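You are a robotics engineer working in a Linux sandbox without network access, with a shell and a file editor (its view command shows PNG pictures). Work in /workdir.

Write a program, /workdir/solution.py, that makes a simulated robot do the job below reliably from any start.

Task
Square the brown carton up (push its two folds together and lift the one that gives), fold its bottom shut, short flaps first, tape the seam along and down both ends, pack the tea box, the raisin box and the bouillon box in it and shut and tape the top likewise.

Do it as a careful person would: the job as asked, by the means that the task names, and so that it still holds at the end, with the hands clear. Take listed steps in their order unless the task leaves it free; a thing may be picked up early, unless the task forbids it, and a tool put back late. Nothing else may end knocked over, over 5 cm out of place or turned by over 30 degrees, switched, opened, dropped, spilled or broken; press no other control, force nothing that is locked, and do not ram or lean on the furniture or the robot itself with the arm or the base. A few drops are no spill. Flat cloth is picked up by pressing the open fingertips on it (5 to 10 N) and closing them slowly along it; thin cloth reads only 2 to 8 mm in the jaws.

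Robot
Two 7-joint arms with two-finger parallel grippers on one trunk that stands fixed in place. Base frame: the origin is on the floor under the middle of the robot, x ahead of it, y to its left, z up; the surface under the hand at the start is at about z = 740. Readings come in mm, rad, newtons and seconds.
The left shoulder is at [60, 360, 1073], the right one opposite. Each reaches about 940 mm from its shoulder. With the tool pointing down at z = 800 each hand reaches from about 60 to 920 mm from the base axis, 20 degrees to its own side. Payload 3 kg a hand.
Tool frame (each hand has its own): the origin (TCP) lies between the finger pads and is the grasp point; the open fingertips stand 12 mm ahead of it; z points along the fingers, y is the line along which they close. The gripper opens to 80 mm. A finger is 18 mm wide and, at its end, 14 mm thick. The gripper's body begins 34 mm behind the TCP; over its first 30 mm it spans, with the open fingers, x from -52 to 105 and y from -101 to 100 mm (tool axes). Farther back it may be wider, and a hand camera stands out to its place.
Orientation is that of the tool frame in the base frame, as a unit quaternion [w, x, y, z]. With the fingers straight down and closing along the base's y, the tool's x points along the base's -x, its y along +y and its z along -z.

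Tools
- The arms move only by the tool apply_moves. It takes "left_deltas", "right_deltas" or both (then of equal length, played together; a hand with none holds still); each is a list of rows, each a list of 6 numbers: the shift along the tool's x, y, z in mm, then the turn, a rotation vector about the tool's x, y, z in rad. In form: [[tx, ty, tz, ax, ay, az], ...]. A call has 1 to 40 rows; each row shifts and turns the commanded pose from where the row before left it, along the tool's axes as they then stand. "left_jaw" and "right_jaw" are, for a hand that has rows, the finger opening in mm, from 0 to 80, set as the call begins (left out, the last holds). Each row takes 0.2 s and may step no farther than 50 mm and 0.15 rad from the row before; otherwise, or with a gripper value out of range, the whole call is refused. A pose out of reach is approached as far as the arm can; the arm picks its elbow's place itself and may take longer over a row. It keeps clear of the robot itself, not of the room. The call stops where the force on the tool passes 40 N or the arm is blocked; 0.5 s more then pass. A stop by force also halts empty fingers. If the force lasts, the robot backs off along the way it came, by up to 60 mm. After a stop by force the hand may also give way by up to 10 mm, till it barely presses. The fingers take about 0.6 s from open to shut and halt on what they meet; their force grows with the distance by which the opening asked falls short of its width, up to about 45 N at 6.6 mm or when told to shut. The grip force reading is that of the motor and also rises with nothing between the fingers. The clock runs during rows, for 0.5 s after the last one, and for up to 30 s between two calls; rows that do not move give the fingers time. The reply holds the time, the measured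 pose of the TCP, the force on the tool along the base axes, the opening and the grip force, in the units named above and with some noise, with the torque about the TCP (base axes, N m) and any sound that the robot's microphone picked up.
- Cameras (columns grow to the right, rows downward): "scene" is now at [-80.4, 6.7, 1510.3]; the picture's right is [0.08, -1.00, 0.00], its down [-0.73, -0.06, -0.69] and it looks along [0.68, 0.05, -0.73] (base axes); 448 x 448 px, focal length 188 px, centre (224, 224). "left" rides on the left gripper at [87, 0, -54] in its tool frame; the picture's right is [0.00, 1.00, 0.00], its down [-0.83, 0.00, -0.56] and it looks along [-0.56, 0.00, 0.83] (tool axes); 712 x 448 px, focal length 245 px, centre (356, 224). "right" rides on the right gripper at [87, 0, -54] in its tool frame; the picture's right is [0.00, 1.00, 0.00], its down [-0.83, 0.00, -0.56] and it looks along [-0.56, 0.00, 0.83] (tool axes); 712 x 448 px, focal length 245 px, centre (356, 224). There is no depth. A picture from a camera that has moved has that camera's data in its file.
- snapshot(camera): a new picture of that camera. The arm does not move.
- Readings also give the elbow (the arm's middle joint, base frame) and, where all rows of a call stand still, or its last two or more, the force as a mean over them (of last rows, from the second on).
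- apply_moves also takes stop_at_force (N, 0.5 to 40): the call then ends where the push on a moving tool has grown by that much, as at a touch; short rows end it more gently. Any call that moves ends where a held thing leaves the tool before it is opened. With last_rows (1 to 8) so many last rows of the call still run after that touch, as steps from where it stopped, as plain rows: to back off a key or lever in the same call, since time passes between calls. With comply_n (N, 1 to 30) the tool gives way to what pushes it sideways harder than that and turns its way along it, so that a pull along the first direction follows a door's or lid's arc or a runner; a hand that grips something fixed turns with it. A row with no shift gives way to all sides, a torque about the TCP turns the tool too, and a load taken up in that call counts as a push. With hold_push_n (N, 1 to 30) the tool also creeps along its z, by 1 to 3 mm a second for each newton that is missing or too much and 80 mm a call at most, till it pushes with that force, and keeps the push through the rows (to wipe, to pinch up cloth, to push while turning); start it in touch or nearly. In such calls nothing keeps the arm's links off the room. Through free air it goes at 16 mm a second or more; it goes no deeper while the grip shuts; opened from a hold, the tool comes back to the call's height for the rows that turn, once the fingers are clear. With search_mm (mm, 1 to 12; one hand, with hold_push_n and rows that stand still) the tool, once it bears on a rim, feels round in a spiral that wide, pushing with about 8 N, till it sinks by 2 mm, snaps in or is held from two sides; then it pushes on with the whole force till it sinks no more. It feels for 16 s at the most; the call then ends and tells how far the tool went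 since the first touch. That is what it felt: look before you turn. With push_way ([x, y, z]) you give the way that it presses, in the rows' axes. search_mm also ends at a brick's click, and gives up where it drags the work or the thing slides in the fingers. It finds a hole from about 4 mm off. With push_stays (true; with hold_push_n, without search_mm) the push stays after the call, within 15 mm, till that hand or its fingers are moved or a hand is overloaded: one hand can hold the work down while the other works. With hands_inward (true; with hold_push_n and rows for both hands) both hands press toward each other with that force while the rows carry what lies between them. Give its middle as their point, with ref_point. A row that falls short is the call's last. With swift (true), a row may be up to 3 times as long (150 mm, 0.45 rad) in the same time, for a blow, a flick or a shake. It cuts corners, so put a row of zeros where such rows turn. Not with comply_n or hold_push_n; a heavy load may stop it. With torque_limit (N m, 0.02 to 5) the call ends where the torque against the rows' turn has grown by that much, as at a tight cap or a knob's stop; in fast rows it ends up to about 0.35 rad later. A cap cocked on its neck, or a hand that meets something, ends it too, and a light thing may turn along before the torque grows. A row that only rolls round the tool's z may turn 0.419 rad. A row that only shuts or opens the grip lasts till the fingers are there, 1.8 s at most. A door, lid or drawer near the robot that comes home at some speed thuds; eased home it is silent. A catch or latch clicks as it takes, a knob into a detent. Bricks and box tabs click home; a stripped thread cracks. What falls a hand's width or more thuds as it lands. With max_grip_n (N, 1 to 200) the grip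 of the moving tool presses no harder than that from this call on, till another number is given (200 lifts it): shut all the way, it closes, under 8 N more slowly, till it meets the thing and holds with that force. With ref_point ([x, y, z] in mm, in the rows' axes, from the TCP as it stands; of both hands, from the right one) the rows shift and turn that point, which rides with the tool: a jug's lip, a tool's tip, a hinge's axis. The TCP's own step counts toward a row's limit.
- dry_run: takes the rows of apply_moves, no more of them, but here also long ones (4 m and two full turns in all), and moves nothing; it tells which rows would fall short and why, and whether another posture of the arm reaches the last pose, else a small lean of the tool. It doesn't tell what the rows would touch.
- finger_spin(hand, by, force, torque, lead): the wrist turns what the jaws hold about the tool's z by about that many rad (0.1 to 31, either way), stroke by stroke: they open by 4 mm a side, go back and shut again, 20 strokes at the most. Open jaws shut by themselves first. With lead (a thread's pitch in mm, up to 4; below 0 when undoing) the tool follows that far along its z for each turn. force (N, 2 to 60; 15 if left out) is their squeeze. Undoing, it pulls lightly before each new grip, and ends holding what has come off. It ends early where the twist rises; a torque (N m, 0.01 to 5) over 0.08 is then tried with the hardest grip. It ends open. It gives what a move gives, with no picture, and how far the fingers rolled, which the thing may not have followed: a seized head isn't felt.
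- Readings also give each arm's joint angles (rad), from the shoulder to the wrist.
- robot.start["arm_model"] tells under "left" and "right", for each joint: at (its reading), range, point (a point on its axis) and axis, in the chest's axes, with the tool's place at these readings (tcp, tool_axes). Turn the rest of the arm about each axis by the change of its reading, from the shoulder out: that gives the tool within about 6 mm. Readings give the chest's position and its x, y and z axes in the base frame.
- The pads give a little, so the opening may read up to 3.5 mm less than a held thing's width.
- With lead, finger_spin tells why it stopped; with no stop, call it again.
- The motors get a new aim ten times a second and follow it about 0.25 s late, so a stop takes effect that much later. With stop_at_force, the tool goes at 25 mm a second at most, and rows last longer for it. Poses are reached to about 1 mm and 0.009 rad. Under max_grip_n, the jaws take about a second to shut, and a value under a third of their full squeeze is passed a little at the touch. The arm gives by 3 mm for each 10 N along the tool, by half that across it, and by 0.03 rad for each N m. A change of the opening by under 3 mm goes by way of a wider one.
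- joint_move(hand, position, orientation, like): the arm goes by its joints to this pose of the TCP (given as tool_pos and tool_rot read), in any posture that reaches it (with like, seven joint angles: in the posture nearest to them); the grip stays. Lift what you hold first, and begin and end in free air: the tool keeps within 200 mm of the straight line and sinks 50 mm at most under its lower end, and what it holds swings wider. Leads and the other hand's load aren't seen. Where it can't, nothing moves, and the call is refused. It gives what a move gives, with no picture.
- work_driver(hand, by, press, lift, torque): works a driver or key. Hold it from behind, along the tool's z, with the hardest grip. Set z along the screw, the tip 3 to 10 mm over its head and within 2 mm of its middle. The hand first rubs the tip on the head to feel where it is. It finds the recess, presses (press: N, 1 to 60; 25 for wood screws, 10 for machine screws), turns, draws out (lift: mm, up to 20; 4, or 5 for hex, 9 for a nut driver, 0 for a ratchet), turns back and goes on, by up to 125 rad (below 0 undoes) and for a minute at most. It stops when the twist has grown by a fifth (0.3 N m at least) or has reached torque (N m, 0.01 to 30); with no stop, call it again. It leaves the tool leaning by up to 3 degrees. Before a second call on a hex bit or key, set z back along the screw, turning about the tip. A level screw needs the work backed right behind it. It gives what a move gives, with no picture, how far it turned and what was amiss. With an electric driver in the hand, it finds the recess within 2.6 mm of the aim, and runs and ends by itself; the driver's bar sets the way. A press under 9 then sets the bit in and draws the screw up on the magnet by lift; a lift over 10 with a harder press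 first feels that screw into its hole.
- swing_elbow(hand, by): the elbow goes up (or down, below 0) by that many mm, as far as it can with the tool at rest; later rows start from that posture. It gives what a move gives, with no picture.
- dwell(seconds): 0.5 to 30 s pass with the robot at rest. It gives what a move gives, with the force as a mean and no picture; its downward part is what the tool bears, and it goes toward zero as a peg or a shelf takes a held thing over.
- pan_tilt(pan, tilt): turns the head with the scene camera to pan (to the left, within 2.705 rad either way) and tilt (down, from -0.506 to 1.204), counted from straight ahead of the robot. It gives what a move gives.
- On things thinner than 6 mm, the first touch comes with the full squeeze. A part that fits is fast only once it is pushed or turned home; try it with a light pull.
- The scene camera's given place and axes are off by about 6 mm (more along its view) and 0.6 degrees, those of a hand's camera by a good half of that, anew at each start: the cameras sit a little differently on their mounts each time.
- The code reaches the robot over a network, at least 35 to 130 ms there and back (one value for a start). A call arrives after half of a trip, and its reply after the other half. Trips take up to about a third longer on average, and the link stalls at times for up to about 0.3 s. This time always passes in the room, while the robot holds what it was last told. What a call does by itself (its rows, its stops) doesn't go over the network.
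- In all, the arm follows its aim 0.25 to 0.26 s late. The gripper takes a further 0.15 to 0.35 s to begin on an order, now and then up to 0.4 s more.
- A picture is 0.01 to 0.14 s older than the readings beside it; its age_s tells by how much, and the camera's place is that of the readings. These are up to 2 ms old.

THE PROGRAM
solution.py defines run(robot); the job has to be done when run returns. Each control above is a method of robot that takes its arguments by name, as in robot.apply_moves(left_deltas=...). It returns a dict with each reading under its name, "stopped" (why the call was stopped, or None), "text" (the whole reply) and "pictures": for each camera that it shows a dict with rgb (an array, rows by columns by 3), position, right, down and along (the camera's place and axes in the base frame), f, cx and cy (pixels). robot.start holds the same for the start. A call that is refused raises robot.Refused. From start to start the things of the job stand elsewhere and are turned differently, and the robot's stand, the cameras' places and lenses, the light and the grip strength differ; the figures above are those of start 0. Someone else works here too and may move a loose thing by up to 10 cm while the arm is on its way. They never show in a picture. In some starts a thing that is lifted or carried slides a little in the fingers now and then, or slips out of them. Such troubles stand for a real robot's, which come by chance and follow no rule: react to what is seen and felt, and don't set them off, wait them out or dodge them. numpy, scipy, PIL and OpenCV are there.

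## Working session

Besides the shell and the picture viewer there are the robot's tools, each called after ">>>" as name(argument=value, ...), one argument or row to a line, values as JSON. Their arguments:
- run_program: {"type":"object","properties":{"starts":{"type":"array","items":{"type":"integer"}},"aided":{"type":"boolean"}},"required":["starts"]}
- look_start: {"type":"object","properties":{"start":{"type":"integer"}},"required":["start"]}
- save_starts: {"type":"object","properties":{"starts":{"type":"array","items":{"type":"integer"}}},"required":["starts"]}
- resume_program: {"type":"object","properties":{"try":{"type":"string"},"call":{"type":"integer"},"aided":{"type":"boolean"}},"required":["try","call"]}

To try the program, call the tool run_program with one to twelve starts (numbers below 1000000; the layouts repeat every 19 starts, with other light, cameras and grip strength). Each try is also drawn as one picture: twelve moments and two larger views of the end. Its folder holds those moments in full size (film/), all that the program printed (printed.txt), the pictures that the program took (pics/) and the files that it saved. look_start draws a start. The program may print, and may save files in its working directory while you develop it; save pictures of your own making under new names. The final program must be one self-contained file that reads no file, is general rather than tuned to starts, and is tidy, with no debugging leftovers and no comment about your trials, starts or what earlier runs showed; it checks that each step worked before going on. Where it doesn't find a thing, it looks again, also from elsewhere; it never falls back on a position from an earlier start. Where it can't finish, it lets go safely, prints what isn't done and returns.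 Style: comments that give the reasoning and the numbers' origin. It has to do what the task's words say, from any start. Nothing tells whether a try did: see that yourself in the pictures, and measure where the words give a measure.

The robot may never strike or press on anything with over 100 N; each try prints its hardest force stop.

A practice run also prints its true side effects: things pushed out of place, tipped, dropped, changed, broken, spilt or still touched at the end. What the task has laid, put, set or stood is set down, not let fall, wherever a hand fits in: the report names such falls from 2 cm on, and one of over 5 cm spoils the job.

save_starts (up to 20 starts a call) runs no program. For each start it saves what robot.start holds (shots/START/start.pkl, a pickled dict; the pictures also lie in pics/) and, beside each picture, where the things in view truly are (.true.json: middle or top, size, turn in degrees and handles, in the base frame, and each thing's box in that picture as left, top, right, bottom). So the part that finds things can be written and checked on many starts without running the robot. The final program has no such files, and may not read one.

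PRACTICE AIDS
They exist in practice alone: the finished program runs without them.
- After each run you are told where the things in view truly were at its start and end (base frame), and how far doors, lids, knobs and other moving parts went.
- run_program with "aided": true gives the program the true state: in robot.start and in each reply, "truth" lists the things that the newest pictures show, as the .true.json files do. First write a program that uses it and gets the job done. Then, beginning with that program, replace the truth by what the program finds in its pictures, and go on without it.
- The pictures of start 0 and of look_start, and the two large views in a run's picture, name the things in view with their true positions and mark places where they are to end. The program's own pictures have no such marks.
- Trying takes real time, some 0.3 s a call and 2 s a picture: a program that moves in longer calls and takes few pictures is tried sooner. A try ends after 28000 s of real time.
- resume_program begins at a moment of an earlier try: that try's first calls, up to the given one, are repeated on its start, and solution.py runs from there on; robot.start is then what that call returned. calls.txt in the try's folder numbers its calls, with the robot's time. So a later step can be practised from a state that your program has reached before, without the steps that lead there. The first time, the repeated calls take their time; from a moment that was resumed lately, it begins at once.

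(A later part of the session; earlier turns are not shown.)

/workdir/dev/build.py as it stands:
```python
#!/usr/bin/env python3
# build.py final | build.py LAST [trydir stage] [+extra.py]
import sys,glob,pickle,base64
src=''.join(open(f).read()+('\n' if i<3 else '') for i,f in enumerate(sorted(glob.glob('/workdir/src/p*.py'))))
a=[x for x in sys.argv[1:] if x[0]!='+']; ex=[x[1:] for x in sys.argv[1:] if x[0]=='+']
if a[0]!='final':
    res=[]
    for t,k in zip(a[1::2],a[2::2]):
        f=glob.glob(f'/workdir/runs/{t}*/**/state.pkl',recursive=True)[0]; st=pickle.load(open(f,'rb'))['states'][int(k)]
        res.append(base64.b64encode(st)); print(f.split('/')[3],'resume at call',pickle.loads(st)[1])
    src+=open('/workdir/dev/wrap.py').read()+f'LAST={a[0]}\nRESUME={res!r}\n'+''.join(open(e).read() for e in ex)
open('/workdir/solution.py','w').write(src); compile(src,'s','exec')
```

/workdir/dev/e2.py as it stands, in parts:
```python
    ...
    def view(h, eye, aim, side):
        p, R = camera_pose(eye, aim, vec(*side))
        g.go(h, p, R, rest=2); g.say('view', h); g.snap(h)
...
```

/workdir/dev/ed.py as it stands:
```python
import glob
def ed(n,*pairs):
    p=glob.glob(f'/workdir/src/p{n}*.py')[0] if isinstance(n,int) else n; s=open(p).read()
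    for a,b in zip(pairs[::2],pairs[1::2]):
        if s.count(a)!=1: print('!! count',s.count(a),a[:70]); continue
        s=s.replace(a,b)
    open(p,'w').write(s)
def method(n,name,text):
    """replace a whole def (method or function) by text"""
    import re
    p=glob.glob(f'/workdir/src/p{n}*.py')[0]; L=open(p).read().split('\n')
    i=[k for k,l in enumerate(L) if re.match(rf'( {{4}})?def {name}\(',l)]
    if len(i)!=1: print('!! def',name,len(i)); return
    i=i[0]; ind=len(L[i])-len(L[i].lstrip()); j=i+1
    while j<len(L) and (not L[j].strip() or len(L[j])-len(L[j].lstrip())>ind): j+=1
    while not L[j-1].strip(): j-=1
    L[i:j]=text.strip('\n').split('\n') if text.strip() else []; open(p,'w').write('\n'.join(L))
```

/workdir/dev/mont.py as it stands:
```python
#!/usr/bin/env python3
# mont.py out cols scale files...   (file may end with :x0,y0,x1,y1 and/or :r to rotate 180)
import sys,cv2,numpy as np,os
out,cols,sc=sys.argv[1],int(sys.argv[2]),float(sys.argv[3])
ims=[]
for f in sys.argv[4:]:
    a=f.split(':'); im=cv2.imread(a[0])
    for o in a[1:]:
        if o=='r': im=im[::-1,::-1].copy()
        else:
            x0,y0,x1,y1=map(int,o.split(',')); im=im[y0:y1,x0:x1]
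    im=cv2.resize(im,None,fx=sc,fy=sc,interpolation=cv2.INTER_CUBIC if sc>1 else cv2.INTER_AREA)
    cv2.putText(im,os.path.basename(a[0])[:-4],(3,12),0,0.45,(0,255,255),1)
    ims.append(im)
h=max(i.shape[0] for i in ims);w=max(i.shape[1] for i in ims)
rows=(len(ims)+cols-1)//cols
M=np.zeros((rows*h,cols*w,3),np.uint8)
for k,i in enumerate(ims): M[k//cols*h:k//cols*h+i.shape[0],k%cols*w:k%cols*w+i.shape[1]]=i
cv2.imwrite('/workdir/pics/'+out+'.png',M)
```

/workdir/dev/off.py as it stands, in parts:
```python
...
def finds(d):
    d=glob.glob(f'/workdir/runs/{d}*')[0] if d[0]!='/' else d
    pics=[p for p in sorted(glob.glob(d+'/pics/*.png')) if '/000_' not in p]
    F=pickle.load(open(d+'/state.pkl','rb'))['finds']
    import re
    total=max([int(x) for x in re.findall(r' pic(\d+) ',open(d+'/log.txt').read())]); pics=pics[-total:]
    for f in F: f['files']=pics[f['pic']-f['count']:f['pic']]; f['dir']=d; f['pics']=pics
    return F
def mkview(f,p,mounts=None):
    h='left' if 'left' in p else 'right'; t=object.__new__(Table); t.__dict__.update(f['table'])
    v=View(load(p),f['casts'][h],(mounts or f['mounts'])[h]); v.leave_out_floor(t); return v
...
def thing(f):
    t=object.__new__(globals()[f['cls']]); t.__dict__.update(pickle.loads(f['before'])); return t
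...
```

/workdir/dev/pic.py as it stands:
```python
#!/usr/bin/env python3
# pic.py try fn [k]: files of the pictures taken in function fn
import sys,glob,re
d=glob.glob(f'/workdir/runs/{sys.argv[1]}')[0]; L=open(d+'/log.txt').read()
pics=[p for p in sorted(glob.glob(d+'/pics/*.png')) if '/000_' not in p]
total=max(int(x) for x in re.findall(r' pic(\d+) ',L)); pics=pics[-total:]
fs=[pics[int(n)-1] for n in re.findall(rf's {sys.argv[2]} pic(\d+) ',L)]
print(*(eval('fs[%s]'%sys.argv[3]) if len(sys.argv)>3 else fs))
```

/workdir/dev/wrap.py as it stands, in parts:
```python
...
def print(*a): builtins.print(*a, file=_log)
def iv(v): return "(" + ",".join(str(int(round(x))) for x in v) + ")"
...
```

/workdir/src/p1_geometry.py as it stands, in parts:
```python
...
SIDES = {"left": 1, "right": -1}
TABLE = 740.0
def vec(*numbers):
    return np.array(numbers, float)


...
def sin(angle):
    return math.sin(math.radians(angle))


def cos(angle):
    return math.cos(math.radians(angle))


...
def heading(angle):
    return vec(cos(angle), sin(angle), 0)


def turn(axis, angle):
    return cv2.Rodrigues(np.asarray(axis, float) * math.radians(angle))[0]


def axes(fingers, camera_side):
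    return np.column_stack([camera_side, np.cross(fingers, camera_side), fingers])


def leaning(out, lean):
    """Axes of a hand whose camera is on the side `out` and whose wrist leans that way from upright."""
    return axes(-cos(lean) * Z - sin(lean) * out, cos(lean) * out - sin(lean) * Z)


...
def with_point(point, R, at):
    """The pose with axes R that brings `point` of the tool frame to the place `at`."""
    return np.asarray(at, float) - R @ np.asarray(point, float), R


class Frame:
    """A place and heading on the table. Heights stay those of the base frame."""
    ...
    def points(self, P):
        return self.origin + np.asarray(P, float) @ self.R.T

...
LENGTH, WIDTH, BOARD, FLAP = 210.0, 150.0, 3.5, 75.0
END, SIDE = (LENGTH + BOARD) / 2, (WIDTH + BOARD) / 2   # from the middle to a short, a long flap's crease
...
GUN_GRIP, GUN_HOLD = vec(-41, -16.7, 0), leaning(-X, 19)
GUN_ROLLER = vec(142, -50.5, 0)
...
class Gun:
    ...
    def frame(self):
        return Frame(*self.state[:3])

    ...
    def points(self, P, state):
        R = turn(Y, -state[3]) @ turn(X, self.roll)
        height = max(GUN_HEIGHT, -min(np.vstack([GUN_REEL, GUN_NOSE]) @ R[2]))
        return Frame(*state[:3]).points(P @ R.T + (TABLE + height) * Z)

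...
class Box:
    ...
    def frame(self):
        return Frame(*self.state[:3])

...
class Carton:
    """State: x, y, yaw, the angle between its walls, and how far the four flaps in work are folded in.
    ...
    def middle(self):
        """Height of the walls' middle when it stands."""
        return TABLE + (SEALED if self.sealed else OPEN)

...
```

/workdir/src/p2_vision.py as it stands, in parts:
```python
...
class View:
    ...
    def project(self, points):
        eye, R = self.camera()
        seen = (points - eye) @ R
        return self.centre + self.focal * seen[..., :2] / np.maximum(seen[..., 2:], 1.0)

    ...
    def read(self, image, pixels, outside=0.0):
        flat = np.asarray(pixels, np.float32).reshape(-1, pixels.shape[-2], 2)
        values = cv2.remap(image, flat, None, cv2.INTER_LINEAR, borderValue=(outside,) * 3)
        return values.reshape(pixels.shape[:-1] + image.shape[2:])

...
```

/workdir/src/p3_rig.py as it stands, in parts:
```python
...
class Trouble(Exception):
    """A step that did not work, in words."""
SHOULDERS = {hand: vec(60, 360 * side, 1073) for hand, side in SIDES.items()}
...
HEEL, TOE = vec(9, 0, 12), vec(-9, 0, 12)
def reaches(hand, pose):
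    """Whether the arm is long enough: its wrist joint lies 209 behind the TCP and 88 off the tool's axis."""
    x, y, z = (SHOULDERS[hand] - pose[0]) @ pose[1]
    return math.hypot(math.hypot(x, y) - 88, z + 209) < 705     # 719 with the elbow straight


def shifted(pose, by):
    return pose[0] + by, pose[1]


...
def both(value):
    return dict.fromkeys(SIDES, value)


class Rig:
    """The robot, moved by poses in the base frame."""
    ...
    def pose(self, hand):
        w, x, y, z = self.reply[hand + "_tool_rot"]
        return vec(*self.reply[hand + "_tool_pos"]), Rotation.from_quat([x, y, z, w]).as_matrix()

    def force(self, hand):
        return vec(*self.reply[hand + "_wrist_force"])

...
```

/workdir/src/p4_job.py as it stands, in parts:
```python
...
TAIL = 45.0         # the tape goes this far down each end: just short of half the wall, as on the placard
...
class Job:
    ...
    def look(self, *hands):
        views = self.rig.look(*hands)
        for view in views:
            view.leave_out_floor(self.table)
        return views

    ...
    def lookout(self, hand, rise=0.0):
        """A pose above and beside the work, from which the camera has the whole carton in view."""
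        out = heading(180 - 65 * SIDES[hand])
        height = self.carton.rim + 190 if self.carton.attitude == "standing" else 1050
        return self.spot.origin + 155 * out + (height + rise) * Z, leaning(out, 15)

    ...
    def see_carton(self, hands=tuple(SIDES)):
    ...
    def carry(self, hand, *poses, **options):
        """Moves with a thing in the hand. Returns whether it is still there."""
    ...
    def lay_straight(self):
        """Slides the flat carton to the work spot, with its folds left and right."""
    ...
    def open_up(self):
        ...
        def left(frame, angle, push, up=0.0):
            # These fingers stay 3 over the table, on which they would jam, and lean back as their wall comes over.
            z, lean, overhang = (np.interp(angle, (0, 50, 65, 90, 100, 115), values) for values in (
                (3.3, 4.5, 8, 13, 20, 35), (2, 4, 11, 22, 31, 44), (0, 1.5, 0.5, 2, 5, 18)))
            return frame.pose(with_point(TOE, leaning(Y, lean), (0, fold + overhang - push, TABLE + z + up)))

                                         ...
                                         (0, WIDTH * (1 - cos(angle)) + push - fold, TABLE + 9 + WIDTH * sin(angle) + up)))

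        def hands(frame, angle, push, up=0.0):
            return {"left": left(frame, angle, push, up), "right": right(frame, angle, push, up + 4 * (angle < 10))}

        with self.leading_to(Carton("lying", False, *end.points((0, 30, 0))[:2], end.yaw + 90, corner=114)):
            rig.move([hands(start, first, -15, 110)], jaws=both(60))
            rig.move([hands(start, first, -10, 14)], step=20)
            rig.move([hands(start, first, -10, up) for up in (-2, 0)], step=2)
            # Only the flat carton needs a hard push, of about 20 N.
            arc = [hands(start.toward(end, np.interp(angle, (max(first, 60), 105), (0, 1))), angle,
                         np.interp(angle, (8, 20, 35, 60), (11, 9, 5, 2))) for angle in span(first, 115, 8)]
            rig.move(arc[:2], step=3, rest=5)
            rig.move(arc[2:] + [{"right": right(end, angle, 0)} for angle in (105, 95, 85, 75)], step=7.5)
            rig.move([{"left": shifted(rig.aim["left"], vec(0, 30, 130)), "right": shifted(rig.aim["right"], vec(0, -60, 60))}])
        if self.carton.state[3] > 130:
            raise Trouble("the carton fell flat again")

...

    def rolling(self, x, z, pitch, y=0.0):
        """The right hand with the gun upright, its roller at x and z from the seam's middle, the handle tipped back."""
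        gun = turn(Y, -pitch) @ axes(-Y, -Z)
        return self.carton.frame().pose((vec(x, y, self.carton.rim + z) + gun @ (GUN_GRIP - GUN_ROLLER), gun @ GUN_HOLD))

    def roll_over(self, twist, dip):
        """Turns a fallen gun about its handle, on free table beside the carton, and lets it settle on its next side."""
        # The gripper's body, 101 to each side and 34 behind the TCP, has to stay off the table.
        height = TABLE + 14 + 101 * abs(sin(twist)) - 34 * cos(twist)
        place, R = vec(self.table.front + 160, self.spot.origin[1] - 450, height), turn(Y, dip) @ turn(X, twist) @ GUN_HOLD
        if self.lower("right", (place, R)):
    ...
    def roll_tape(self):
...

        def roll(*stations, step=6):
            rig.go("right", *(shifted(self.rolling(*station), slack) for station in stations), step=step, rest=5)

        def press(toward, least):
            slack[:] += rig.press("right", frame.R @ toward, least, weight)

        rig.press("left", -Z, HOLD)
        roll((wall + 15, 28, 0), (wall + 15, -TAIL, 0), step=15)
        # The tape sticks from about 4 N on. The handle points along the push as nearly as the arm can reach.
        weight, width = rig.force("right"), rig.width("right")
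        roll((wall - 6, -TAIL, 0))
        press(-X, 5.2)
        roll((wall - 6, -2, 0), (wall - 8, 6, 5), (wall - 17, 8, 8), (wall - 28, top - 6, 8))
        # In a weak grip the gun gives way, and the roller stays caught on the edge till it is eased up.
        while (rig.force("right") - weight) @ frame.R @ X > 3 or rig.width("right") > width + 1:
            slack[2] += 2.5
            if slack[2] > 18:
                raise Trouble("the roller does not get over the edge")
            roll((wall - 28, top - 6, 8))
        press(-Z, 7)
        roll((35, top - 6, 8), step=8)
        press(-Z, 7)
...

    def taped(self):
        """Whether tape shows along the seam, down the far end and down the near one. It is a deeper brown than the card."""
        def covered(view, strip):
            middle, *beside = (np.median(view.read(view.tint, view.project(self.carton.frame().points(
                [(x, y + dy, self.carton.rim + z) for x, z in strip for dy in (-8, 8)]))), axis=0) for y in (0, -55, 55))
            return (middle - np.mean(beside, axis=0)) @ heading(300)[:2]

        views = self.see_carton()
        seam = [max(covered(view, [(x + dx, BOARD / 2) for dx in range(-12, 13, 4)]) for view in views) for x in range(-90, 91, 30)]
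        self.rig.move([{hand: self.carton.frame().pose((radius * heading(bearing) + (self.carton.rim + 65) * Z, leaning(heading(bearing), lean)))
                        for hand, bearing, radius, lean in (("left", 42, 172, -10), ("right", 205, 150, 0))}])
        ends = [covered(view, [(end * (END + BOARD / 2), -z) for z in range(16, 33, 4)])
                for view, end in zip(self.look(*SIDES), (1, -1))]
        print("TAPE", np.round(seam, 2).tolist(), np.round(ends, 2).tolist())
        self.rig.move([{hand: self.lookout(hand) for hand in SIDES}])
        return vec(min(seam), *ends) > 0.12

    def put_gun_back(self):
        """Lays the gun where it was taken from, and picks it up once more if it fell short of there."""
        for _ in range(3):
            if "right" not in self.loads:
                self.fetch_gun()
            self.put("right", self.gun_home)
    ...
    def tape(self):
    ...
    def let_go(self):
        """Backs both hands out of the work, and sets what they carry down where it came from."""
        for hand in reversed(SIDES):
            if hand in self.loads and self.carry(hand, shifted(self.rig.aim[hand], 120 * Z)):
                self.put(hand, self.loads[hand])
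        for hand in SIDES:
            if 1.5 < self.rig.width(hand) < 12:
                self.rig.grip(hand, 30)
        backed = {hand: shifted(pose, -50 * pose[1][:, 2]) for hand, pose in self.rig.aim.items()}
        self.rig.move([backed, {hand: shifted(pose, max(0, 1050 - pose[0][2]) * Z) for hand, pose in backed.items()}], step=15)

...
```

```bash
cd /workdir && grep "^==\|FIND.*carton\|shear.*LW\|^corner\|fold_short" runs/066_start68/log.txt | cut -c1-150 | tail -n +9; python3 dev/mont.py m 2 1 $(ls runs/063_start75/f061*) $(ls runs/063_start75/f093*) >/dev/null
```

```text
  FIND#96 carton ok q[0.86] (663,-29,82,97,1,0,1,1) err(1.1 0.7 0.1)
== 4 square it
 #98 200s shear L(639,89,870)F(-3,12,0)w80 R(689,-149,868)F(3,-11,-1)w80 | carton(588,-20,867)y-74t90 LW=66 
 #99 205s shear L(670,166,1045)w80 R(668,-224,1043)w80 | carton(593,-29,866)y-90t90 LW=89 
  FIND#102 carton ok q[0.87] (670,-29,90,89,1,0,-2,1) err(0.3 1.3 0.3)
corner 89.2
== 5 fold the bottom's short flaps
 #103 209s fold_short_flaps L(678,149,984)w0 R(682,-208,982)w0
 #104 216s fold_short_flaps L(680,39,918)F(-1,2,5)w0 R(680,-95,917)F(0,-1,5)w0 | carton(594,-29,866)y-90t90 Rb=114 Lb=114 
 #105 219s fold_short_flaps L(681,129,1102)w0 R(682,-187,1101)w0 | carton(593,-28,866)y-90t90 Rb=60 Lb=60 
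  FIND#108 carton ok q[0.91] (671,-29,90,89,59,60,-2,1) err(1.1 0.9 0.1)
corner 88.9
== 6 turn the bottom's seam ahead
  FIND#118 carton ok q[0.86] (672,-31,0,88,59,60,1,-2) err(0.5 0.5 0.1)
corner 88.5
== 7 fold the bottom's long flaps
  FIND#129 carton ok q[0.79] (670,-33,-2,89,90,90,89,89) err(-1.6 0.3 -2.1)
corner 88.5
== END ok 266s
```

```bash
cd /workdir && cat > dev/x_open.py <<'E'
_mv = Rig.move
def move(self, legs, *a, **k):
    if k.get("step") == 7.5:
        for i in range(0, 8, 2):
            _mv(self, legs[i:i + 2], *a, **k)
            for c in ("scene", "left", "right"): PX.snapshot(camera=c)
        return _mv(self, legs[8:], *a, **k)
    return _mv(self, legs, *a, **k)
Rig.move = move
def attempt(self, name, step): return step()
Job.attempt = attempt
E
python3 dev/build.py 2 063_start75 2 +dev/x_open.py
```

```text
063_start75 resume at call 50
```

>>> resume_program(
  try="063_start75",
  call=50,
  aided=true,
)

```text
start 75: the program ran to its end; ended at 127 s after 31 calls; force stops 1, the hardest at 42 N; side effects: none; picture: runs/067_start75/film.png
truly, at the start (base frame, mm): brown carton middle [727.0, -218.0, 742.0], turned -88.0 degrees; tea box middle [663.0, 27.0, 760.0], turned 178.0 degrees; brown carton inside top [682.0, -220.0, 818.0], turned -88.0 degrees; raisin box middle [834.0, 49.0, 755.0], turned -6.0 degrees; bouillon box middle [707.0, 115.0, 756.0], turned 171.0 degrees; brown carton left bottom flap middle [641.0, -191.0, 748.0], turned to 0.0 degrees (shut 90.0, open 0.0); brown carton front bottom flap middle [638.0, -221.0, 742.0], turned to 0.0 degrees (shut 90.0, open 0.0); brown carton back bottom flap middle [644.0, -371.0, 751.0], turned to 0.0 degrees (shut 90.0, open 0.0); brown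 carton right bottom flap middle [650.0, -401.0, 744.0], turned to -0.0 degrees (shut 90.0, open 0.0); brown carton left wall middle [726.0, -188.0, 748.0], turned to 2.0 degrees (shut 90.0, open 0.0); brown carton back wall middle [733.0, -368.0, 751.0], turned to 178.0 degrees (shut 90.0, open 0.0)
truly, at the end (base frame, mm): brown carton middle [700.0, -9.0, 742.0], turned -91.0 degrees; tea box middle [624.0, 341.0, 760.0], turned 90.0 degrees; brown carton inside top [655.0, -8.0, 818.0], turned -91.0 degrees; raisin box middle [754.0, 351.0, 755.0], turned -90.0 degrees; bouillon box middle [689.0, 268.0, 756.0], turned 90.0 degrees; brown carton back bottom flap middle [609.0, -158.0, 752.0], turned to 0.1 degrees (shut 90.0, open 0.0); brown carton back wall middle [698.0, -159.0, 752.0], turned to 177.6 degrees (shut 90.0, open 0.0); brown carton left bottom flap middle [615.0, 22.0, 749.0], turned to 0.0 degrees (shut 90.0, open 0.0); brown carton left wall middle [700.0, 21.0, 749.0], turned to 2.4 degrees (shut 90.0, open 0.0); brown carton front bottom flap middle [611.0, -8.0, 742.0], turned to 0.1 degrees (shut 90.0, open 0.0); brown carton back top flap middle [787.0, -160.0, 752.0], turned to 0.1 degrees (shut 90.0, open 0.0); brown carton left top flap middle [785.0, 20.0, 749.0], turned to 0.0 degrees (shut 90.0, open 0.0); brown carton front top flap middle [788.0, -10.0, 742.0], turned to -0.0 degrees (shut 90.0, open 0.0)
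truly, parts that move: brown carton left bottom flap turns from 90 (shut) to 0 (open) degrees: 0 at the start, 0 to 0 on the way, 0 at the end; brown carton front bottom flap turns from 90 (shut) to 0 (open) degrees: 0 at the start, 0 to 0.1 on the way, 0.1 at the end; brown carton back bottom flap turns from 90 (shut) to 0 (open) degrees: 0 at the start, 0 to 0.1 on the way, 0.1 at the end; brown carton right bottom flap turns from 90 (shut) to 0 (open) degrees: -0 at the start, -0 to 0.1 on the way, 0.1 at the end; brown carton left wall turns from 90 (shut) to 0 (open) degrees: 2 at the start, 2 to 2.4 on the way, 2.4 at the end; brown carton back wall turns from 90 (shut) to 0 (open) degrees: 178 at the start, 177.6 to 178 on the way, 177.6 at the end; brown carton back top flap turns from 90 (shut) to 0 (open) degrees: 0 at the start, 0 to 0.1 on the way, 0.1 at the end; brown carton front top flap turns from 90 (shut) to 0 (open) degrees: 0 at the start, 0 to 0.1 on the way, -0 at the end
FAIL 2 Trouble('the carton fell flat again')
```

```bash
cd /workdir && grep "open_up\|FIND\|==" runs/067_start75/log.txt | grep -v "pic[0-9]* [a-z]*$" | cut -c1-170; ls runs/067_start75/pics/*.png | tail -20 | xargs -n1 basename | tr '\n' ' '
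```

```text
== 2 open the carton (call 50, 0s) corner 2.0
  FIND#54 carton ok q[0.96] (731,-293,92,178,0,0,0,0) err(1.5 -0.1 0.4)
  FIND#61 carton ok q[0.87] (698,-97,89,178,0,0,0,0) err(1.5 -0.7 0.4)
 #62 104s open_up L(700,108,865)w60 R(697,-296,868)w61
 #63 105s open_up L(700,104,771)w60 R(698,-293,774)w61
 #64 108s open_up L(701,102,754)w60 R(696,-293,761)w61
 #65 112s open_up L(702,92,754)F(0,19,4)w60 R(696,-282,779)F(0,-20,1)w61 | carton(699,-22,747)y-90t3 
 #66 114s open_up L(702,93,754)F(0,17,2)w60 R(696,-276,817)F(-1,-19,3)w61 | carton(699,-20,758)y-90t9 
 #68 114s open_up pic6 left | carton(699,-19,758)y-90t9 
 #69 114s open_up pic7 right | Rt=0 
 #70 116s open_up L(702,101,754)F(0,21,0)w60 R(697,-259,853)F(-2,-24,7)w61 | carton(699,-10,768)y-90t15 
 #74 119s open_up L(703,107,753)w60 R(698,-242,880)w61 STOP stopped in row 6 (right hand): the force on the tool passed its limit at 42 N (the readings are from after the
  FIND#78 carton ok q[0.2, 0.92] (701,-84,90,178,0,0,1,0) err(2.1 -0.5 0.9)
== FAIL in 2: Trouble('the carton fell flat again')
063_left.png 066_left.png 067_right.png 075_left.png 076_right.png 084_scene.png 085_left.png 086_right.png 088_scene.png 089_left.png 090_right.png 095_left.png 096_right.png 097_scene.png 098_left.png 099_right.png 
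```

```bash
cd /workdir && P=runs/067_start75/pics; python3 dev/mont.py m 2 1 $P/085_left.png $P/086_right.png $P/089_left.png $P/090_right.png
```

```text
(no output)
```

View /workdir/pics/m.png

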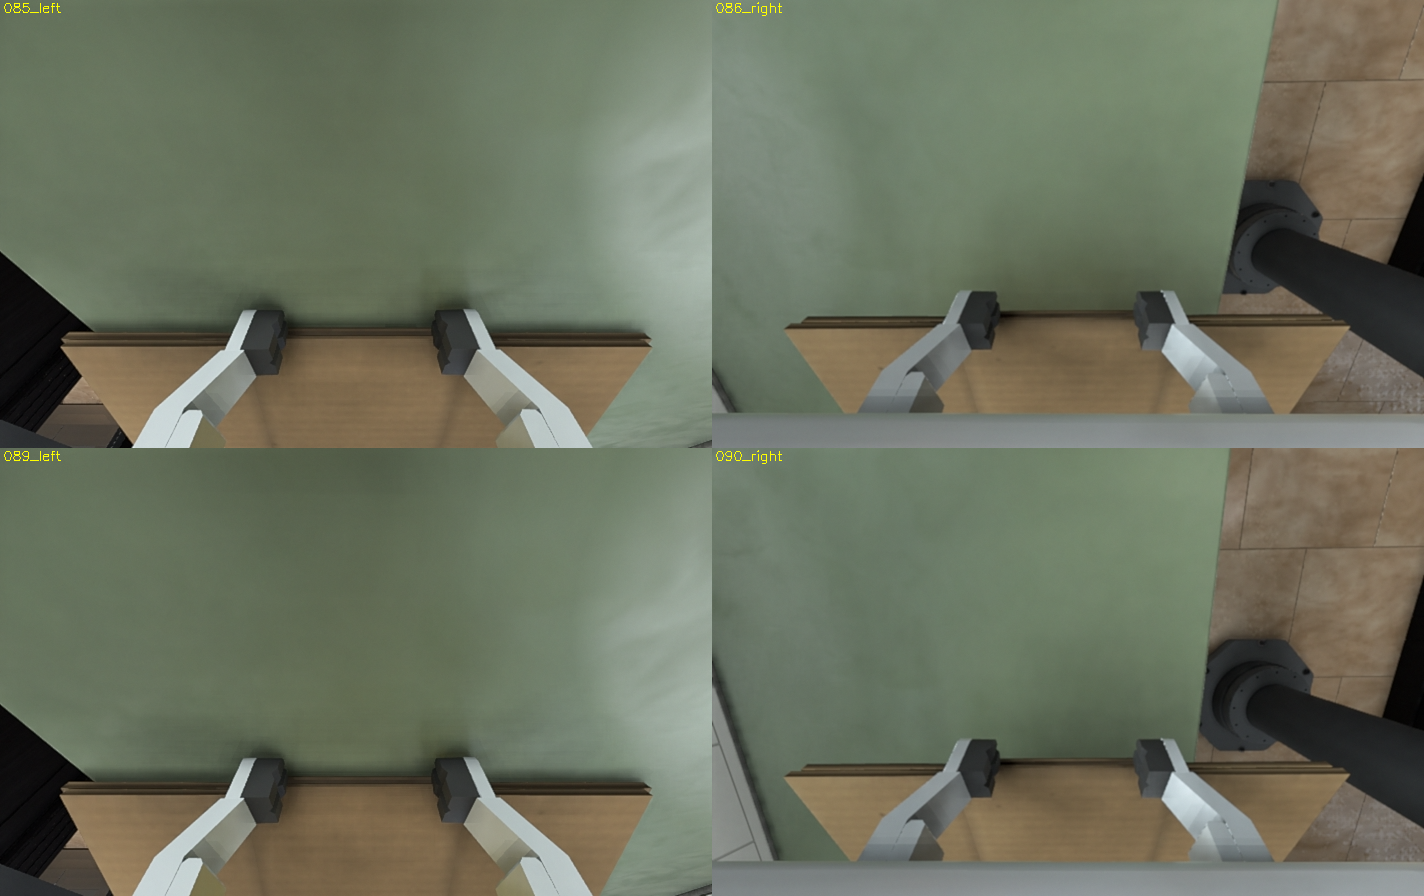

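```bash
cd /workdir && cat > dev/x_open.py <<'E'
def EXTRA(job):
    rig, fold = job.rig, 180
    job.lay_straight()
    for lean, rlean in ((2, -11), (10, -11), (18, -11), (10, -4)):
      for z in (2.0, 3.3, 4.6):
        job.see_carton()
        x, y, _ = job.carton.frame().origin; frame = Frame(x, y, job.carton.state[2] - 90)
        def hands(angle, push, up=0.0):
            return {"left": frame.pose(with_point(TOE, leaning(Y, lean), (0, fold - push, TABLE + z + up))),
                    "right": frame.pose(with_point(TOE - 7 * Z, leaning(-Y, rlean - angle / 4),
                                         (0, WIDTH * (1 - cos(angle)) + push - fold, TABLE + 9 + WIDTH * sin(angle) + up + 4)))}
        try:
            rig.move([hands(0, -15, 110)], jaws=both(60))
            rig.move([hands(0, -10, 14)], step=20)
            rig.move([hands(0, -10, up) for up in (-2, 0)], step=2)
            rig.move([hands(0, 11), hands(8, 11)], step=3, rest=5)
            p = rig.pose("left")
            print("RES", lean, rlean, z, "tip", round((p[0] + p[1] @ TOE)[2] - TABLE, 1), "F", iv(rig.force("left")), "LW", PX.T["brown carton left wall"]["now"], "tilt", PX.T["brown carton"].get("tilt"))
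            rig.move([hands(0, 8), hands(0, -10)], step=5)
            rig.move([hands(0, -15, 110)])
        except Trouble as t:
            print("RES", lean, z, t); job.let_go()
E
python3 dev/build.py 1 063_start75 2 +dev/x_open.py
```

```text
063_start75 resume at call 50
```

>>> resume_program(
  try="063_start75",
  call=50,
  aided=true,
)

```text
start 75: the program ran to its end; ended at 310 s after 117 calls; force stops 2, the hardest at 40 N; side effects: none; picture: runs/068_start75/film.png
truly, at the start (base frame, mm): brown carton middle [727.0, -218.0, 742.0], turned -88.0 degrees; tea box middle [663.0, 27.0, 760.0], turned 178.0 degrees; brown carton inside top [682.0, -220.0, 818.0], turned -88.0 degrees; raisin box middle [834.0, 49.0, 755.0], turned -6.0 degrees; bouillon box middle [707.0, 115.0, 756.0], turned 171.0 degrees; brown carton left bottom flap middle [641.0, -191.0, 748.0], turned to 0.0 degrees (shut 90.0, open 0.0); brown carton front bottom flap middle [638.0, -221.0, 742.0], turned to 0.0 degrees (shut 90.0, open 0.0); brown carton back bottom flap middle [644.0, -371.0, 751.0], turned to 0.0 degrees (shut 90.0, open 0.0); brown carton right bottom flap middle [650.0, -401.0, 744.0], turned to -0.0 degrees (shut 90.0, open 0.0); brown carton left wall middle [726.0, -188.0, 748.0], turned to 2.0 degrees (shut 90.0, open 0.0); brown carton back wall middle [733.0, -368.0, 751.0], turned to 178.0 degrees (shut 90.0, open 0.0)
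truly, at the end (base frame, mm): brown carton middle [697.0, -29.0, 742.0], turned -91.0 degrees; tea box middle [624.0, 341.0, 760.0], turned 90.0 degrees; brown carton inside top [652.0, -28.0, 818.0], turned -91.0 degrees; raisin box middle [754.0, 351.0, 755.0], turned -90.0 degrees; bouillon box middle [689.0, 268.0, 756.0], turned 90.0 degrees; brown carton left wall middle [697.0, 1.0, 748.0], turned to 2.0 degrees (shut 90.0, open 0.0); brown carton right wall middle [693.0, -209.0, 744.0], turned to 2.0 degrees (shut 90.0, open 0.0); brown carton left top flap middle [782.0, -1.0, 748.0], turned to 0.0 degrees (shut 90.0, open 0.0); brown carton back wall middle [694.0, -179.0, 751.0], turned to 178.0 degrees (shut 90.0, open 0.0); brown carton left bottom flap middle [612.0, 3.0, 748.0], turned to 0.0 degrees (shut 90.0, open 0.0); brown carton right top flap middle [778.0, -211.0, 744.0], turned to 0.2 degrees (shut 90.0, open 0.0); brown carton right bottom flap middle [608.0, -207.0, 744.0], turned to -0.0 degrees (shut 90.0, open 0.0); brown carton back top flap middle [783.0, -181.0, 751.0], turned to 0.0 degrees (shut 90.0, open 0.0); brown carton back bottom flap middle [605.0, -177.0, 751.0], turned to 0.0 degrees (shut 90.0, open 0.0); brown carton front top flap middle [785.0, -31.0, 742.0], turned to 0.2 degrees (shut 90.0, open 0.0); brown carton front bottom flap middle [608.0, -27.0, 742.0], turned to 0.1 degrees (shut 90.0, open 0.0)
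truly, parts that move: brown carton left bottom flap turns from 90 (shut) to 0 (open) degrees: 0 at the start, 0 to 0 on the way, 0 at the end; brown carton front bottom flap turns from 90 (shut) to 0 (open) degrees: 0 at the start, 0 to 0.1 on the way, 0.1 at the end; brown carton back bottom flap turns from 90 (shut) to 0 (open) degrees: 0 at the start, 0 to 0 on the way, 0 at the end; brown carton right bottom flap turns from 90 (shut) to 0 (open) degrees: -0 at the start, -0 to -0 on the way, -0 at the end; brown carton left wall turns from 90 (shut) to 0 (open) degrees: 2 at the start, 2 to 10.4 on the way, 2 at the end; brown carton back wall turns from 90 (shut) to 0 (open) degrees: 178 at the start, 169.6 to 178 on the way, 178 at the end; brown carton right wall turns from 90 (shut) to 0 (open) degrees: 2 at the start, 2 to 2 on the way, 2 at the end; brown carton right top flap turns from 90 (shut) to 0 (open) degrees: -0 at the start, -0 to 0.2 on the way, 0.2 at the end
ok
```

```bash
cd /workdir && grep "RES\|==" runs/068_start75/log.txt | cut -c1-170
```

```text
RES 2 -11 2.0 tip 0.9 F (-2,21,7) LW 2.0 tilt 3
RES 2 -11 3.3 tip 2.7 F (0,17,2) LW 9.7 tilt 0
RES 2 -11 4.6 tip 4.8 F (-1,20,3) LW 2.1 tilt 3
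RES 10 -11 2.0 tip 3.2 F (0,20,5) LW 2.0 tilt 3
RES 10 -11 3.3 tip 3.2 F (0,19,2) LW 9.5 tilt 0
RES 10 -11 4.6 tip 3.8 F (0,18,3) LW 2.0 tilt 3
RES 18 2.0 stopped in row 4 (left hand): the force on the tool passed its limit at 40 N (the readings are from after the stop); the commanded pose is now the measured one
RES 18 -11 3.3 tip 5.5 F (1,19,8) LW 2.0 tilt 3
RES 18 4.6 stopped in row 6 (left hand): the force on the tool passed its limit at 40 N (the readings are from after the stop); the commanded pose is now the measured one
RES 10 -4 2.0 tip 3.0 F (-1,19,5) LW 10.4 tilt 0
RES 10 -4 3.3 tip 3.5 F (-1,19,4) LW 2.0 tilt 3
RES 10 -4 4.6 tip 4.1 F (-2,19,2) LW 2.1 tilt 3
== END ok 310s
```

```bash
cd /workdir && python3 - <<'E'
import sys; sys.path.insert(0,'dev')
from ed import *
ed('/workdir/dev/x_open.py','((2, -11), (10, -11), (18, -11), (10, -4))','((6, -4), (6, -11), (3, -2), (6, -4))','(2.0, 3.3, 4.6)','(0.8, 1.4, 2.0, 2.6, 3.2)',
'''            rig.move([hands(0, 11), hands(8, 11)], step=3, rest=5)
''','''            p = rig.pose("left"); t0 = round((p[0] + p[1] @ TOE)[2] - TABLE, 1); roll = round(37 * p[1][2, 1], 1)
            rig.move([hands(0, 11), hands(8, 11)], step=3, rest=5)
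''','"tip", round','"tip", t0, roll, round')
E
python3 dev/build.py 1 063_start75 2 +dev/x_open.py
```

```text
063_start75 resume at call 50
```

>>> resume_program(
  try="063_start75",
  call=50,
  aided=true,
)

```text
start 75: the program ran to its end; ended at 466 s after 191 calls; force stops 0; side effects: none; picture: runs/069_start75/film.png
truly, at the start (base frame, mm): brown carton middle [727.0, -218.0, 742.0], turned -88.0 degrees; tea box middle [663.0, 27.0, 760.0], turned 178.0 degrees; brown carton inside top [682.0, -220.0, 818.0], turned -88.0 degrees; raisin box middle [834.0, 49.0, 755.0], turned -6.0 degrees; bouillon box middle [707.0, 115.0, 756.0], turned 171.0 degrees; brown carton left bottom flap middle [641.0, -191.0, 748.0], turned to 0.0 degrees (shut 90.0, open 0.0); brown carton front bottom flap middle [638.0, -221.0, 742.0], turned to 0.0 degrees (shut 90.0, open 0.0); brown carton back bottom flap middle [644.0, -371.0, 751.0], turned to 0.0 degrees (shut 90.0, open 0.0); brown carton right bottom flap middle [650.0, -401.0, 744.0], turned to -0.0 degrees (shut 90.0, open 0.0); brown carton left wall middle [726.0, -188.0, 748.0], turned to 2.0 degrees (shut 90.0, open 0.0); brown carton back wall middle [733.0, -368.0, 751.0], turned to 178.0 degrees (shut 90.0, open 0.0)
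truly, at the end (base frame, mm): brown carton middle [686.0, -35.0, 742.0], turned -90.0 degrees; tea box middle [624.0, 341.0, 760.0], turned 90.0 degrees; brown carton inside top [642.0, -35.0, 818.0], turned -90.0 degrees; raisin box middle [754.0, 351.0, 755.0], turned -90.0 degrees; bouillon box middle [689.0, 268.0, 756.0], turned 90.0 degrees; brown carton left wall middle [687.0, -5.0, 748.0], turned to 2.0 degrees (shut 90.0, open 0.0); brown carton right wall middle [685.0, -215.0, 744.0], turned to 2.0 degrees (shut 90.0, open 0.0); brown carton left bottom flap middle [602.0, -4.0, 748.0], turned to 0.0 degrees (shut 90.0, open 0.0); brown carton left top flap middle [772.0, -5.0, 748.0], turned to 0.0 degrees (shut 90.0, open 0.0); brown carton back wall middle [686.0, -185.0, 751.0], turned to 178.0 degrees (shut 90.0, open 0.0); brown carton right top flap middle [770.0, -216.0, 744.0], turned to 0.0 degrees (shut 90.0, open 0.0); brown carton right bottom flap middle [600.0, -215.0, 744.0], turned to -0.0 degrees (shut 90.0, open 0.0); brown carton back top flap middle [774.0, -185.0, 751.0], turned to 0.0 degrees (shut 90.0, open 0.0); brown carton back bottom flap middle [597.0, -184.0, 751.0], turned to 0.0 degrees (shut 90.0, open 0.0); brown carton front bottom flap middle [598.0, -35.0, 742.0], turned to 0.2 degrees (shut 90.0, open 0.0); brown carton front top flap middle [775.0, -36.0, 742.0], turned to 0.1 degrees (shut 90.0, open 0.0)
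truly, parts that move: brown carton left bottom flap turns from 90 (shut) to 0 (open) degrees: 0 at the start, 0 to 0 on the way, 0 at the end; brown carton front bottom flap turns from 90 (shut) to 0 (open) degrees: 0 at the start, 0 to 0.2 on the way, 0.2 at the end; brown carton back bottom flap turns from 90 (shut) to 0 (open) degrees: 0 at the start, 0 to 0 on the way, 0 at the end; brown carton right bottom flap turns from 90 (shut) to 0 (open) degrees: -0 at the start, -0 to -0 on the way, -0 at the end; brown carton left wall turns from 90 (shut) to 0 (open) degrees: 2 at the start, 2 to 10.5 on the way, 2 at the end; brown carton back wall turns from 90 (shut) to 0 (open) degrees: 178 at the start, 169.5 to 178 on the way, 178 at the end; brown carton right wall turns from 90 (shut) to 0 (open) degrees: 2 at the start, 2 to 2 on the way, 2 at the end; brown carton right top flap turns from 90 (shut) to 0 (open) degrees: -0 at the start, -0 to -0 on the way, 0 at the end
ok
```

```bash
cd /workdir && grep "RES\|==" runs/069_start75/log.txt | cut -c1-130
```

```text
RES 6 -4 0.8 tip 2.2 -0.0 2.0 F (-3,21,7) LW 9.9 tilt 0
RES 6 -4 1.4 tip 2.2 -0.0 1.8 F (-3,21,4) LW 9.6 tilt 0
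RES 6 -4 2.0 tip 3.1 -0.1 3.5 F (-1,18,4) LW 9.9 tilt 0
RES 6 -4 2.6 tip 3.3 -0.2 2.2 F (0,19,0) LW 10.1 tilt 0
RES 6 -4 3.2 tip 3.3 0.1 2.2 F (-1,16,0) LW 10.3 tilt 0
RES 6 -11 0.8 tip 2.2 0.0 2.3 F (0,20,4) LW 9.6 tilt 0
RES 6 -11 1.4 tip 2.2 0.0 2.1 F (-1,17,6) LW 9.6 tilt 0
RES 6 -11 2.0 tip 2.2 0.0 2.0 F (-4,21,6) LW 10.3 tilt 0
RES 6 -11 2.6 tip 3.1 -0.1 2.1 F (-1,18,2) LW 9.4 tilt 0
RES 6 -11 3.2 tip 2.1 0.0 2.2 F (-2,20,4) LW 10.1 tilt 0
RES 3 -2 0.8 tip 1.4 0.1 0.9 F (-2,19,3) LW 10.3 tilt 0
RES 3 -2 1.4 tip 1.1 0.0 1.3 F (0,20,3) LW 9.7 tilt 0
RES 3 -2 2.0 tip 1.5 0.0 2.4 F (0,20,3) LW 10.1 tilt 0
RES 3 -2 2.6 tip 3.5 0.1 1.8 F (-1,18,3) LW 2.0 tilt 3
RES 3 -2 3.2 tip 2.5 0.0 0.9 F (0,19,0) LW 2.0 tilt 3
RES 6 -4 0.8 tip 2.0 -0.0 2.0 F (0,22,4) LW 10.2 tilt 0
RES 6 -4 1.4 tip 2.2 -0.0 1.7 F (-2,20,4) LW 2.0 tilt 3
RES 6 -4 2.0 tip 2.1 -0.0 2.1 F (-1,18,5) LW 10.5 tilt 0
RES 6 -4 2.6 tip 3.1 -0.1 2.6 F (0,21,2) LW 10.2 tilt 0
RES 6 -4 3.2 tip 3.2 -0.1 4.0 F (-1,20,4) LW 2.0 tilt 3
== END ok 466s
```

```bash
cd /workdir && python3 - <<'E'
import sys; sys.path.insert(0,'dev')
from ed import *
ed(4,'''            # These fingers stay 3 over the table, on which they would jam, and lean back as their wall comes over.
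            z, lean, overhang = (np.interp(angle, (0, 50, 65, 90, 100, 115), values) for values in (
                (3.3, 4.5, 8, 13, 20, 35), (2, 4, 11, 22, 31, 44), (0, 1.5, 0.5, 2, 5, 18)))
''','''            # A push on the upper layer would hold the fold shut, so at first only the fingers' edges touch, on the
            # lower one. Then they leave the table, on which they would jam, and lean back as their wall comes over.
            z, lean, overhang = (np.interp(angle, (8, 20, 50, 65, 90, 100, 115), values) for values in (
                (1.8, 3.6, 4.5, 8, 13, 20, 35), (6, 5, 4, 11, 22, 31, 44), (0, 0.5, 1.5, 0.5, 2, 5, 18)))
''','''            rig.move([hands(start, first, -10, up) for up in (-2, 0)], step=2)
''','''            rig.move([hands(start, first, -10, up) for up in (-1, 0)], step=2)
''','''            rig.move(arc[2:] + [{''','''            rig.move(arc[2:7], step=7.5, rest=2)
            if abs(rig.force("right")[1]) > 23:
                rig.move(arc[6::-1] + [hands(start, first, -10)], step=7.5)
                raise Trouble("the carton rises flat")
            rig.move(arc[7:] + [{''',
'''        roll((wall + 15, 28, 0), (wall + 15, -TAIL, 0), step=15)
        # The tape sticks from about 4 N on. The handle points along the push as nearly as the arm can reach.
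        weight, width = rig.force("right"), rig.width("right")
        roll((wall - 6, -TAIL, 0))
        press(-X, 5.2)
        roll((wall - 6, -2, 0), (wall - 8, 6, 5), (wall - 17, 8, 8), (wall - 28, top - 6, 8))
''','''        roll((wall + 15, 28, 0), (wall + 15, -TAIL, 0), step=15)
        # The tape sticks from about 4 N on. The handle points along the push as nearly as the arm can reach.
        weight, width = rig.force("right"), rig.width("right")
        roll((wall - 6, -TAIL, 0))
        press(-X, 5.2)
        roll((wall - 6, -2, 0), (wall - 8, 6, 5), (wall - 17, 8, 8), (wall - 28, top - 6, 8))
''')
method(4,'rolling','''
    def rolling(self, x, z, pitch, y=0.0):
        """The right hand with the gun upright, its roller at x and z from the seam's middle.

        The handle is tipped back by `pitch`, or by as much more as the arm needs to get there.
        """
        gun = turn(Y, -pitch) @ axes(-Y, -Z)
        pose = self.carton.frame().pose((vec(x, y, self.carton.rim + z) + gun @ (GUN_GRIP - GUN_ROLLER), gun @ GUN_HOLD))
        return pose if pitch >= 20 or reaches("right", pose) else self.rolling(x, z, pitch + 2, y)
''')
E
python3 - <<'E'
exec(open('/workdir/dev/off.py').read())
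j=object.__new__(Job)
for x0 in (645,660,674,692):
    j.carton=Carton("standing",False,x0,-32,-1)
    o=[]
    for st in ((135.5,28,0),(135.5,-45,0),(114.5,-45,0),(114.5,-2,0),(112,6,5)):
        p=j.rolling(*st); g=p[1]@GUN_HOLD.T
        x,y,z=(SHOULDERS['right']-p[0])@p[1]
        o.append((round(math.degrees(math.asin(g[0,0]))),round(math.hypot(math.hypot(x,y)-88,z+209))))
    print(x0,o)
E
```

```text
645 [(0, 684), (0, 676), (0, 656), (0, 660), (5, 638)]
660 [(0, 699), (0, 691), (0, 671), (0, 674), (5, 652)]
674 [(2, 704), (0, 705), (0, 684), (0, 688), (5, 666)]
692 [(8, 697), (6, 697), (0, 702), (2, 697), (5, 683)]
```

```bash
cd /workdir && python3 dev/mont.py m 2 1 $(python3 dev/pic.py 063_start70 taped 0:2) $(python3 - <<'E'
import sys; sys.path.insert(0,'/workdir/dev')
import subprocess,glob
f=subprocess.check_output(['python3','/workdir/dev/pic.py','063_start70','taped','0:1']).decode().split()[0]
P=sorted(glob.glob('/workdir/runs/063_start70/pics/*.png')); i=P.index(f); print(*P[i-2:i])
E
)
```

```text
(no output)
```

View /workdir/pics/m.png

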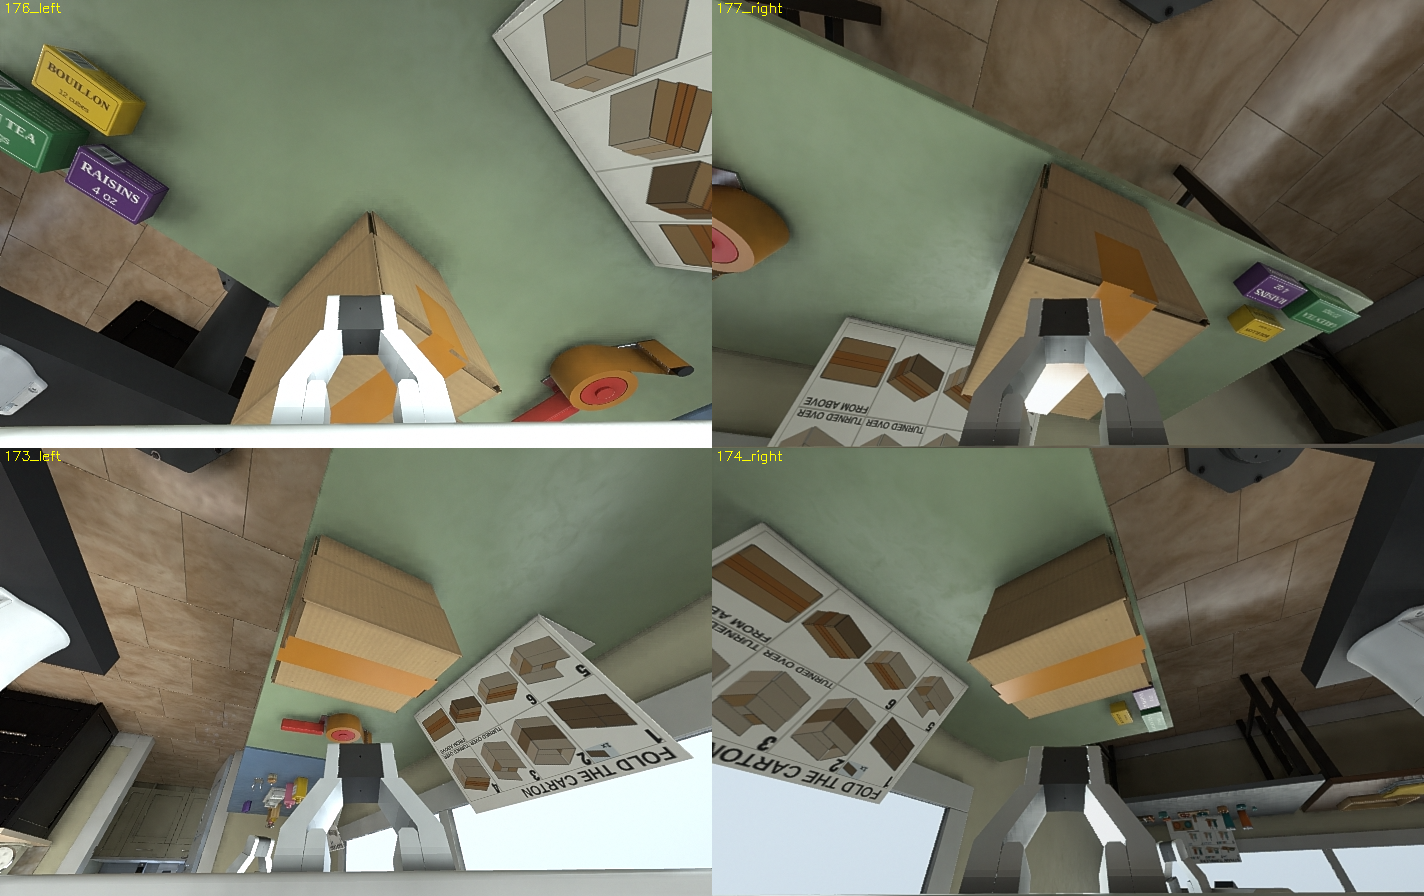

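```bash
cd /workdir && python3 - <<'E'
import sys; sys.path.insert(0,'dev')
from ed import *
method(4,'taped','''
    def taped(self):
        """Whether tape shows along the seam, down the far end and down the near one."""
        def deeper(view, strip):
            """How much deeper a brown the strip is than the card on both sides: 0.3 to 0.6 for tape."""
            middle, *beside = (np.median(view.read(view.tint, view.project(frame.points(
                [(x, y + dy, rim + z) for x, z in strip for dy in (-8, 8)]))), axis=0) for y in (0, -55, 55))
            return min((middle - beside) @ heading(300)[:2])

        views = self.see_carton()
        frame, rim = self.carton.frame(), self.carton.rim
        self.rig.move([{"left": frame.pose((172 * heading(42) + (rim + 65) * Z, leaning(heading(42), -10))),
                        "right": frame.pose((150 * heading(205) + (rim + 65) * Z, leaning(heading(205), 0)))}])
        far, near = self.look(*SIDES)
        self.rig.move([{hand: self.lookout(hand) for hand in SIDES}])
        ends = [deeper(view, [(end * (END + BOARD / 2), -z) for z in range(16, 33, 4)]) for view, end in ((far, 1), (near, -1))]
        # Glare pales the glossy tape, so each stretch is judged by its best view, and one stretch is excused.
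        seam = [max(deeper(view, [(x + dx, BOARD / 2) for dx in range(-12, 13, 4)]) for view in views + [far])
                for x in range(-90, 91, 30)]
        print("TAPE", np.round(seam, 2).tolist(), np.round(ends, 2).tolist())
        return vec(sorted(seam)[1], *ends) > 0.15
''')
ed(4,'''            if hand in self.loads and self.carry(hand, shifted(self.rig.aim[hand], 120 * Z)):
''','''            if hand in self.loads and self.carry(hand, *(shifted(self.rig.aim[hand], by) for by in (70 * Z, 120 * Z - 50 * X))):
''')
E
cat > dev/t_taped.py <<'E'
exec(open('/workdir/dev/off.py').read())
import re
for d in sys.argv[1:]:
    F=finds(d); L=open(F[0]['dir']+'/log.txt').read()
    for n in re.findall(r's taped pic(\d+) left',L):
        n=int(n); f=[f for f in F if f['pic']==n-1][-1]
        j=object.__new__(Job); j.carton=thing(f); j.carton.state=f['after']; j.spot=Frame(645,-30)
        j.see_carton=lambda:views(f); j.look=lambda *h:[mkview(f,p) for p in f['pics'][n-1:n+1]]
        j.rig=type('R',(),{'move':lambda *a,**k:0})()
        print(d,end=' '); j.taped()
E
python3 dev/t_taped.py $(cd runs; ls -d 063_start{50,57,62,67,68,70,72,73} 057_start{58,60,61})
```

```text
057_start58 TAPE [0.56, 0.52, 0.7, 0.86, 0.84, 0.6, 0.58] [0.36, 0.65]
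057_start58 TAPE [0.54, 0.5, 0.7, 0.84, 0.82, 0.56, 0.54] [0.37, 0.64]
057_start60 TAPE [0.58, 0.55, 0.57, 0.7, 0.57, 0.44, 0.42] [0.46, 0.62]
057_start60 TAPE [0.57, 0.54, 0.49, 0.72, 0.61, 0.5, 0.36] [0.45, 0.58]
057_start61 TAPE [0.61, 0.57, 0.73, 0.89, 0.77, 0.58, 0.56] [0.26, 0.64]
057_start61 TAPE [0.59, 0.57, 0.7, 0.89, 0.92, 0.58, 0.56] [0.28, 0.56]
063_start50 TAPE [0.59, 0.55, 0.55, 0.74, 0.63, 0.39, 0.43] [0.32, 0.56]
063_start50 TAPE [0.57, 0.54, 0.6, 0.72, 0.62, 0.38, 0.42] [0.35, 0.58]
063_start57 TAPE [0.61, 0.58, 0.61, 0.74, 0.64, 0.61, 0.58] [0.45, 0.67]
063_start57 TAPE [0.57, 0.55, 0.52, 0.71, 0.61, 0.59, 0.55] [0.46, 0.64]
063_start62 TAPE [0.57, 0.52, 0.56, 0.82, 0.68, 0.53, 0.47] [-0.0, 0.6]
063_start62 TAPE [0.58, 0.55, 0.52, 0.75, 0.66, 0.52, 0.48] [0.31, 0.6]
063_start62 TAPE [0.53, 0.49, 0.54, 0.76, 0.69, 0.5, 0.44] [0.35, 0.64]
063_start67 TAPE [0.61, 0.57, 0.61, 0.84, 0.73, 0.6, 0.58] [0.35, 0.58]
063_start67 TAPE [0.59, 0.57, 0.7, 0.8, 0.73, 0.58, 0.57] [0.39, 0.51]
063_start68 TAPE [0.57, 0.5, 0.73, 0.75, 0.54, 0.52, 0.54] [0.3, 0.47]
063_start68 TAPE [0.56, 0.51, 0.74, 0.82, 0.54, 0.52, 0.53] [0.33, 0.49]
063_start70 TAPE [0.61, 0.57, 0.56, 0.77, 0.66, 0.23, 0.24] [0.45, 0.58]
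063_start70 TAPE [0.59, 0.57, 0.53, 0.77, 0.73, 0.22, 0.19] [0.43, 0.52]
063_start72 TAPE [0.6, 0.49, 0.67, 0.73, 0.66, 0.55, 0.52] [0.3, 0.48]
063_start72 TAPE [0.6, 0.5, 0.7, 0.74, 0.65, 0.55, 0.54] [0.33, 0.46]
063_start73 TAPE [0.63, 0.61, 0.68, 0.83, 0.71, 0.55, 0.53] [0.05, 0.54]
063_start73 TAPE [0.64, 0.6, 0.81, 0.84, 0.72, 0.56, 0.62] [0.39, 0.55]
063_start73 TAPE [0.63, 0.61, 0.74, 0.83, 0.7, 0.55, 0.61] [0.4, 0.42]
```

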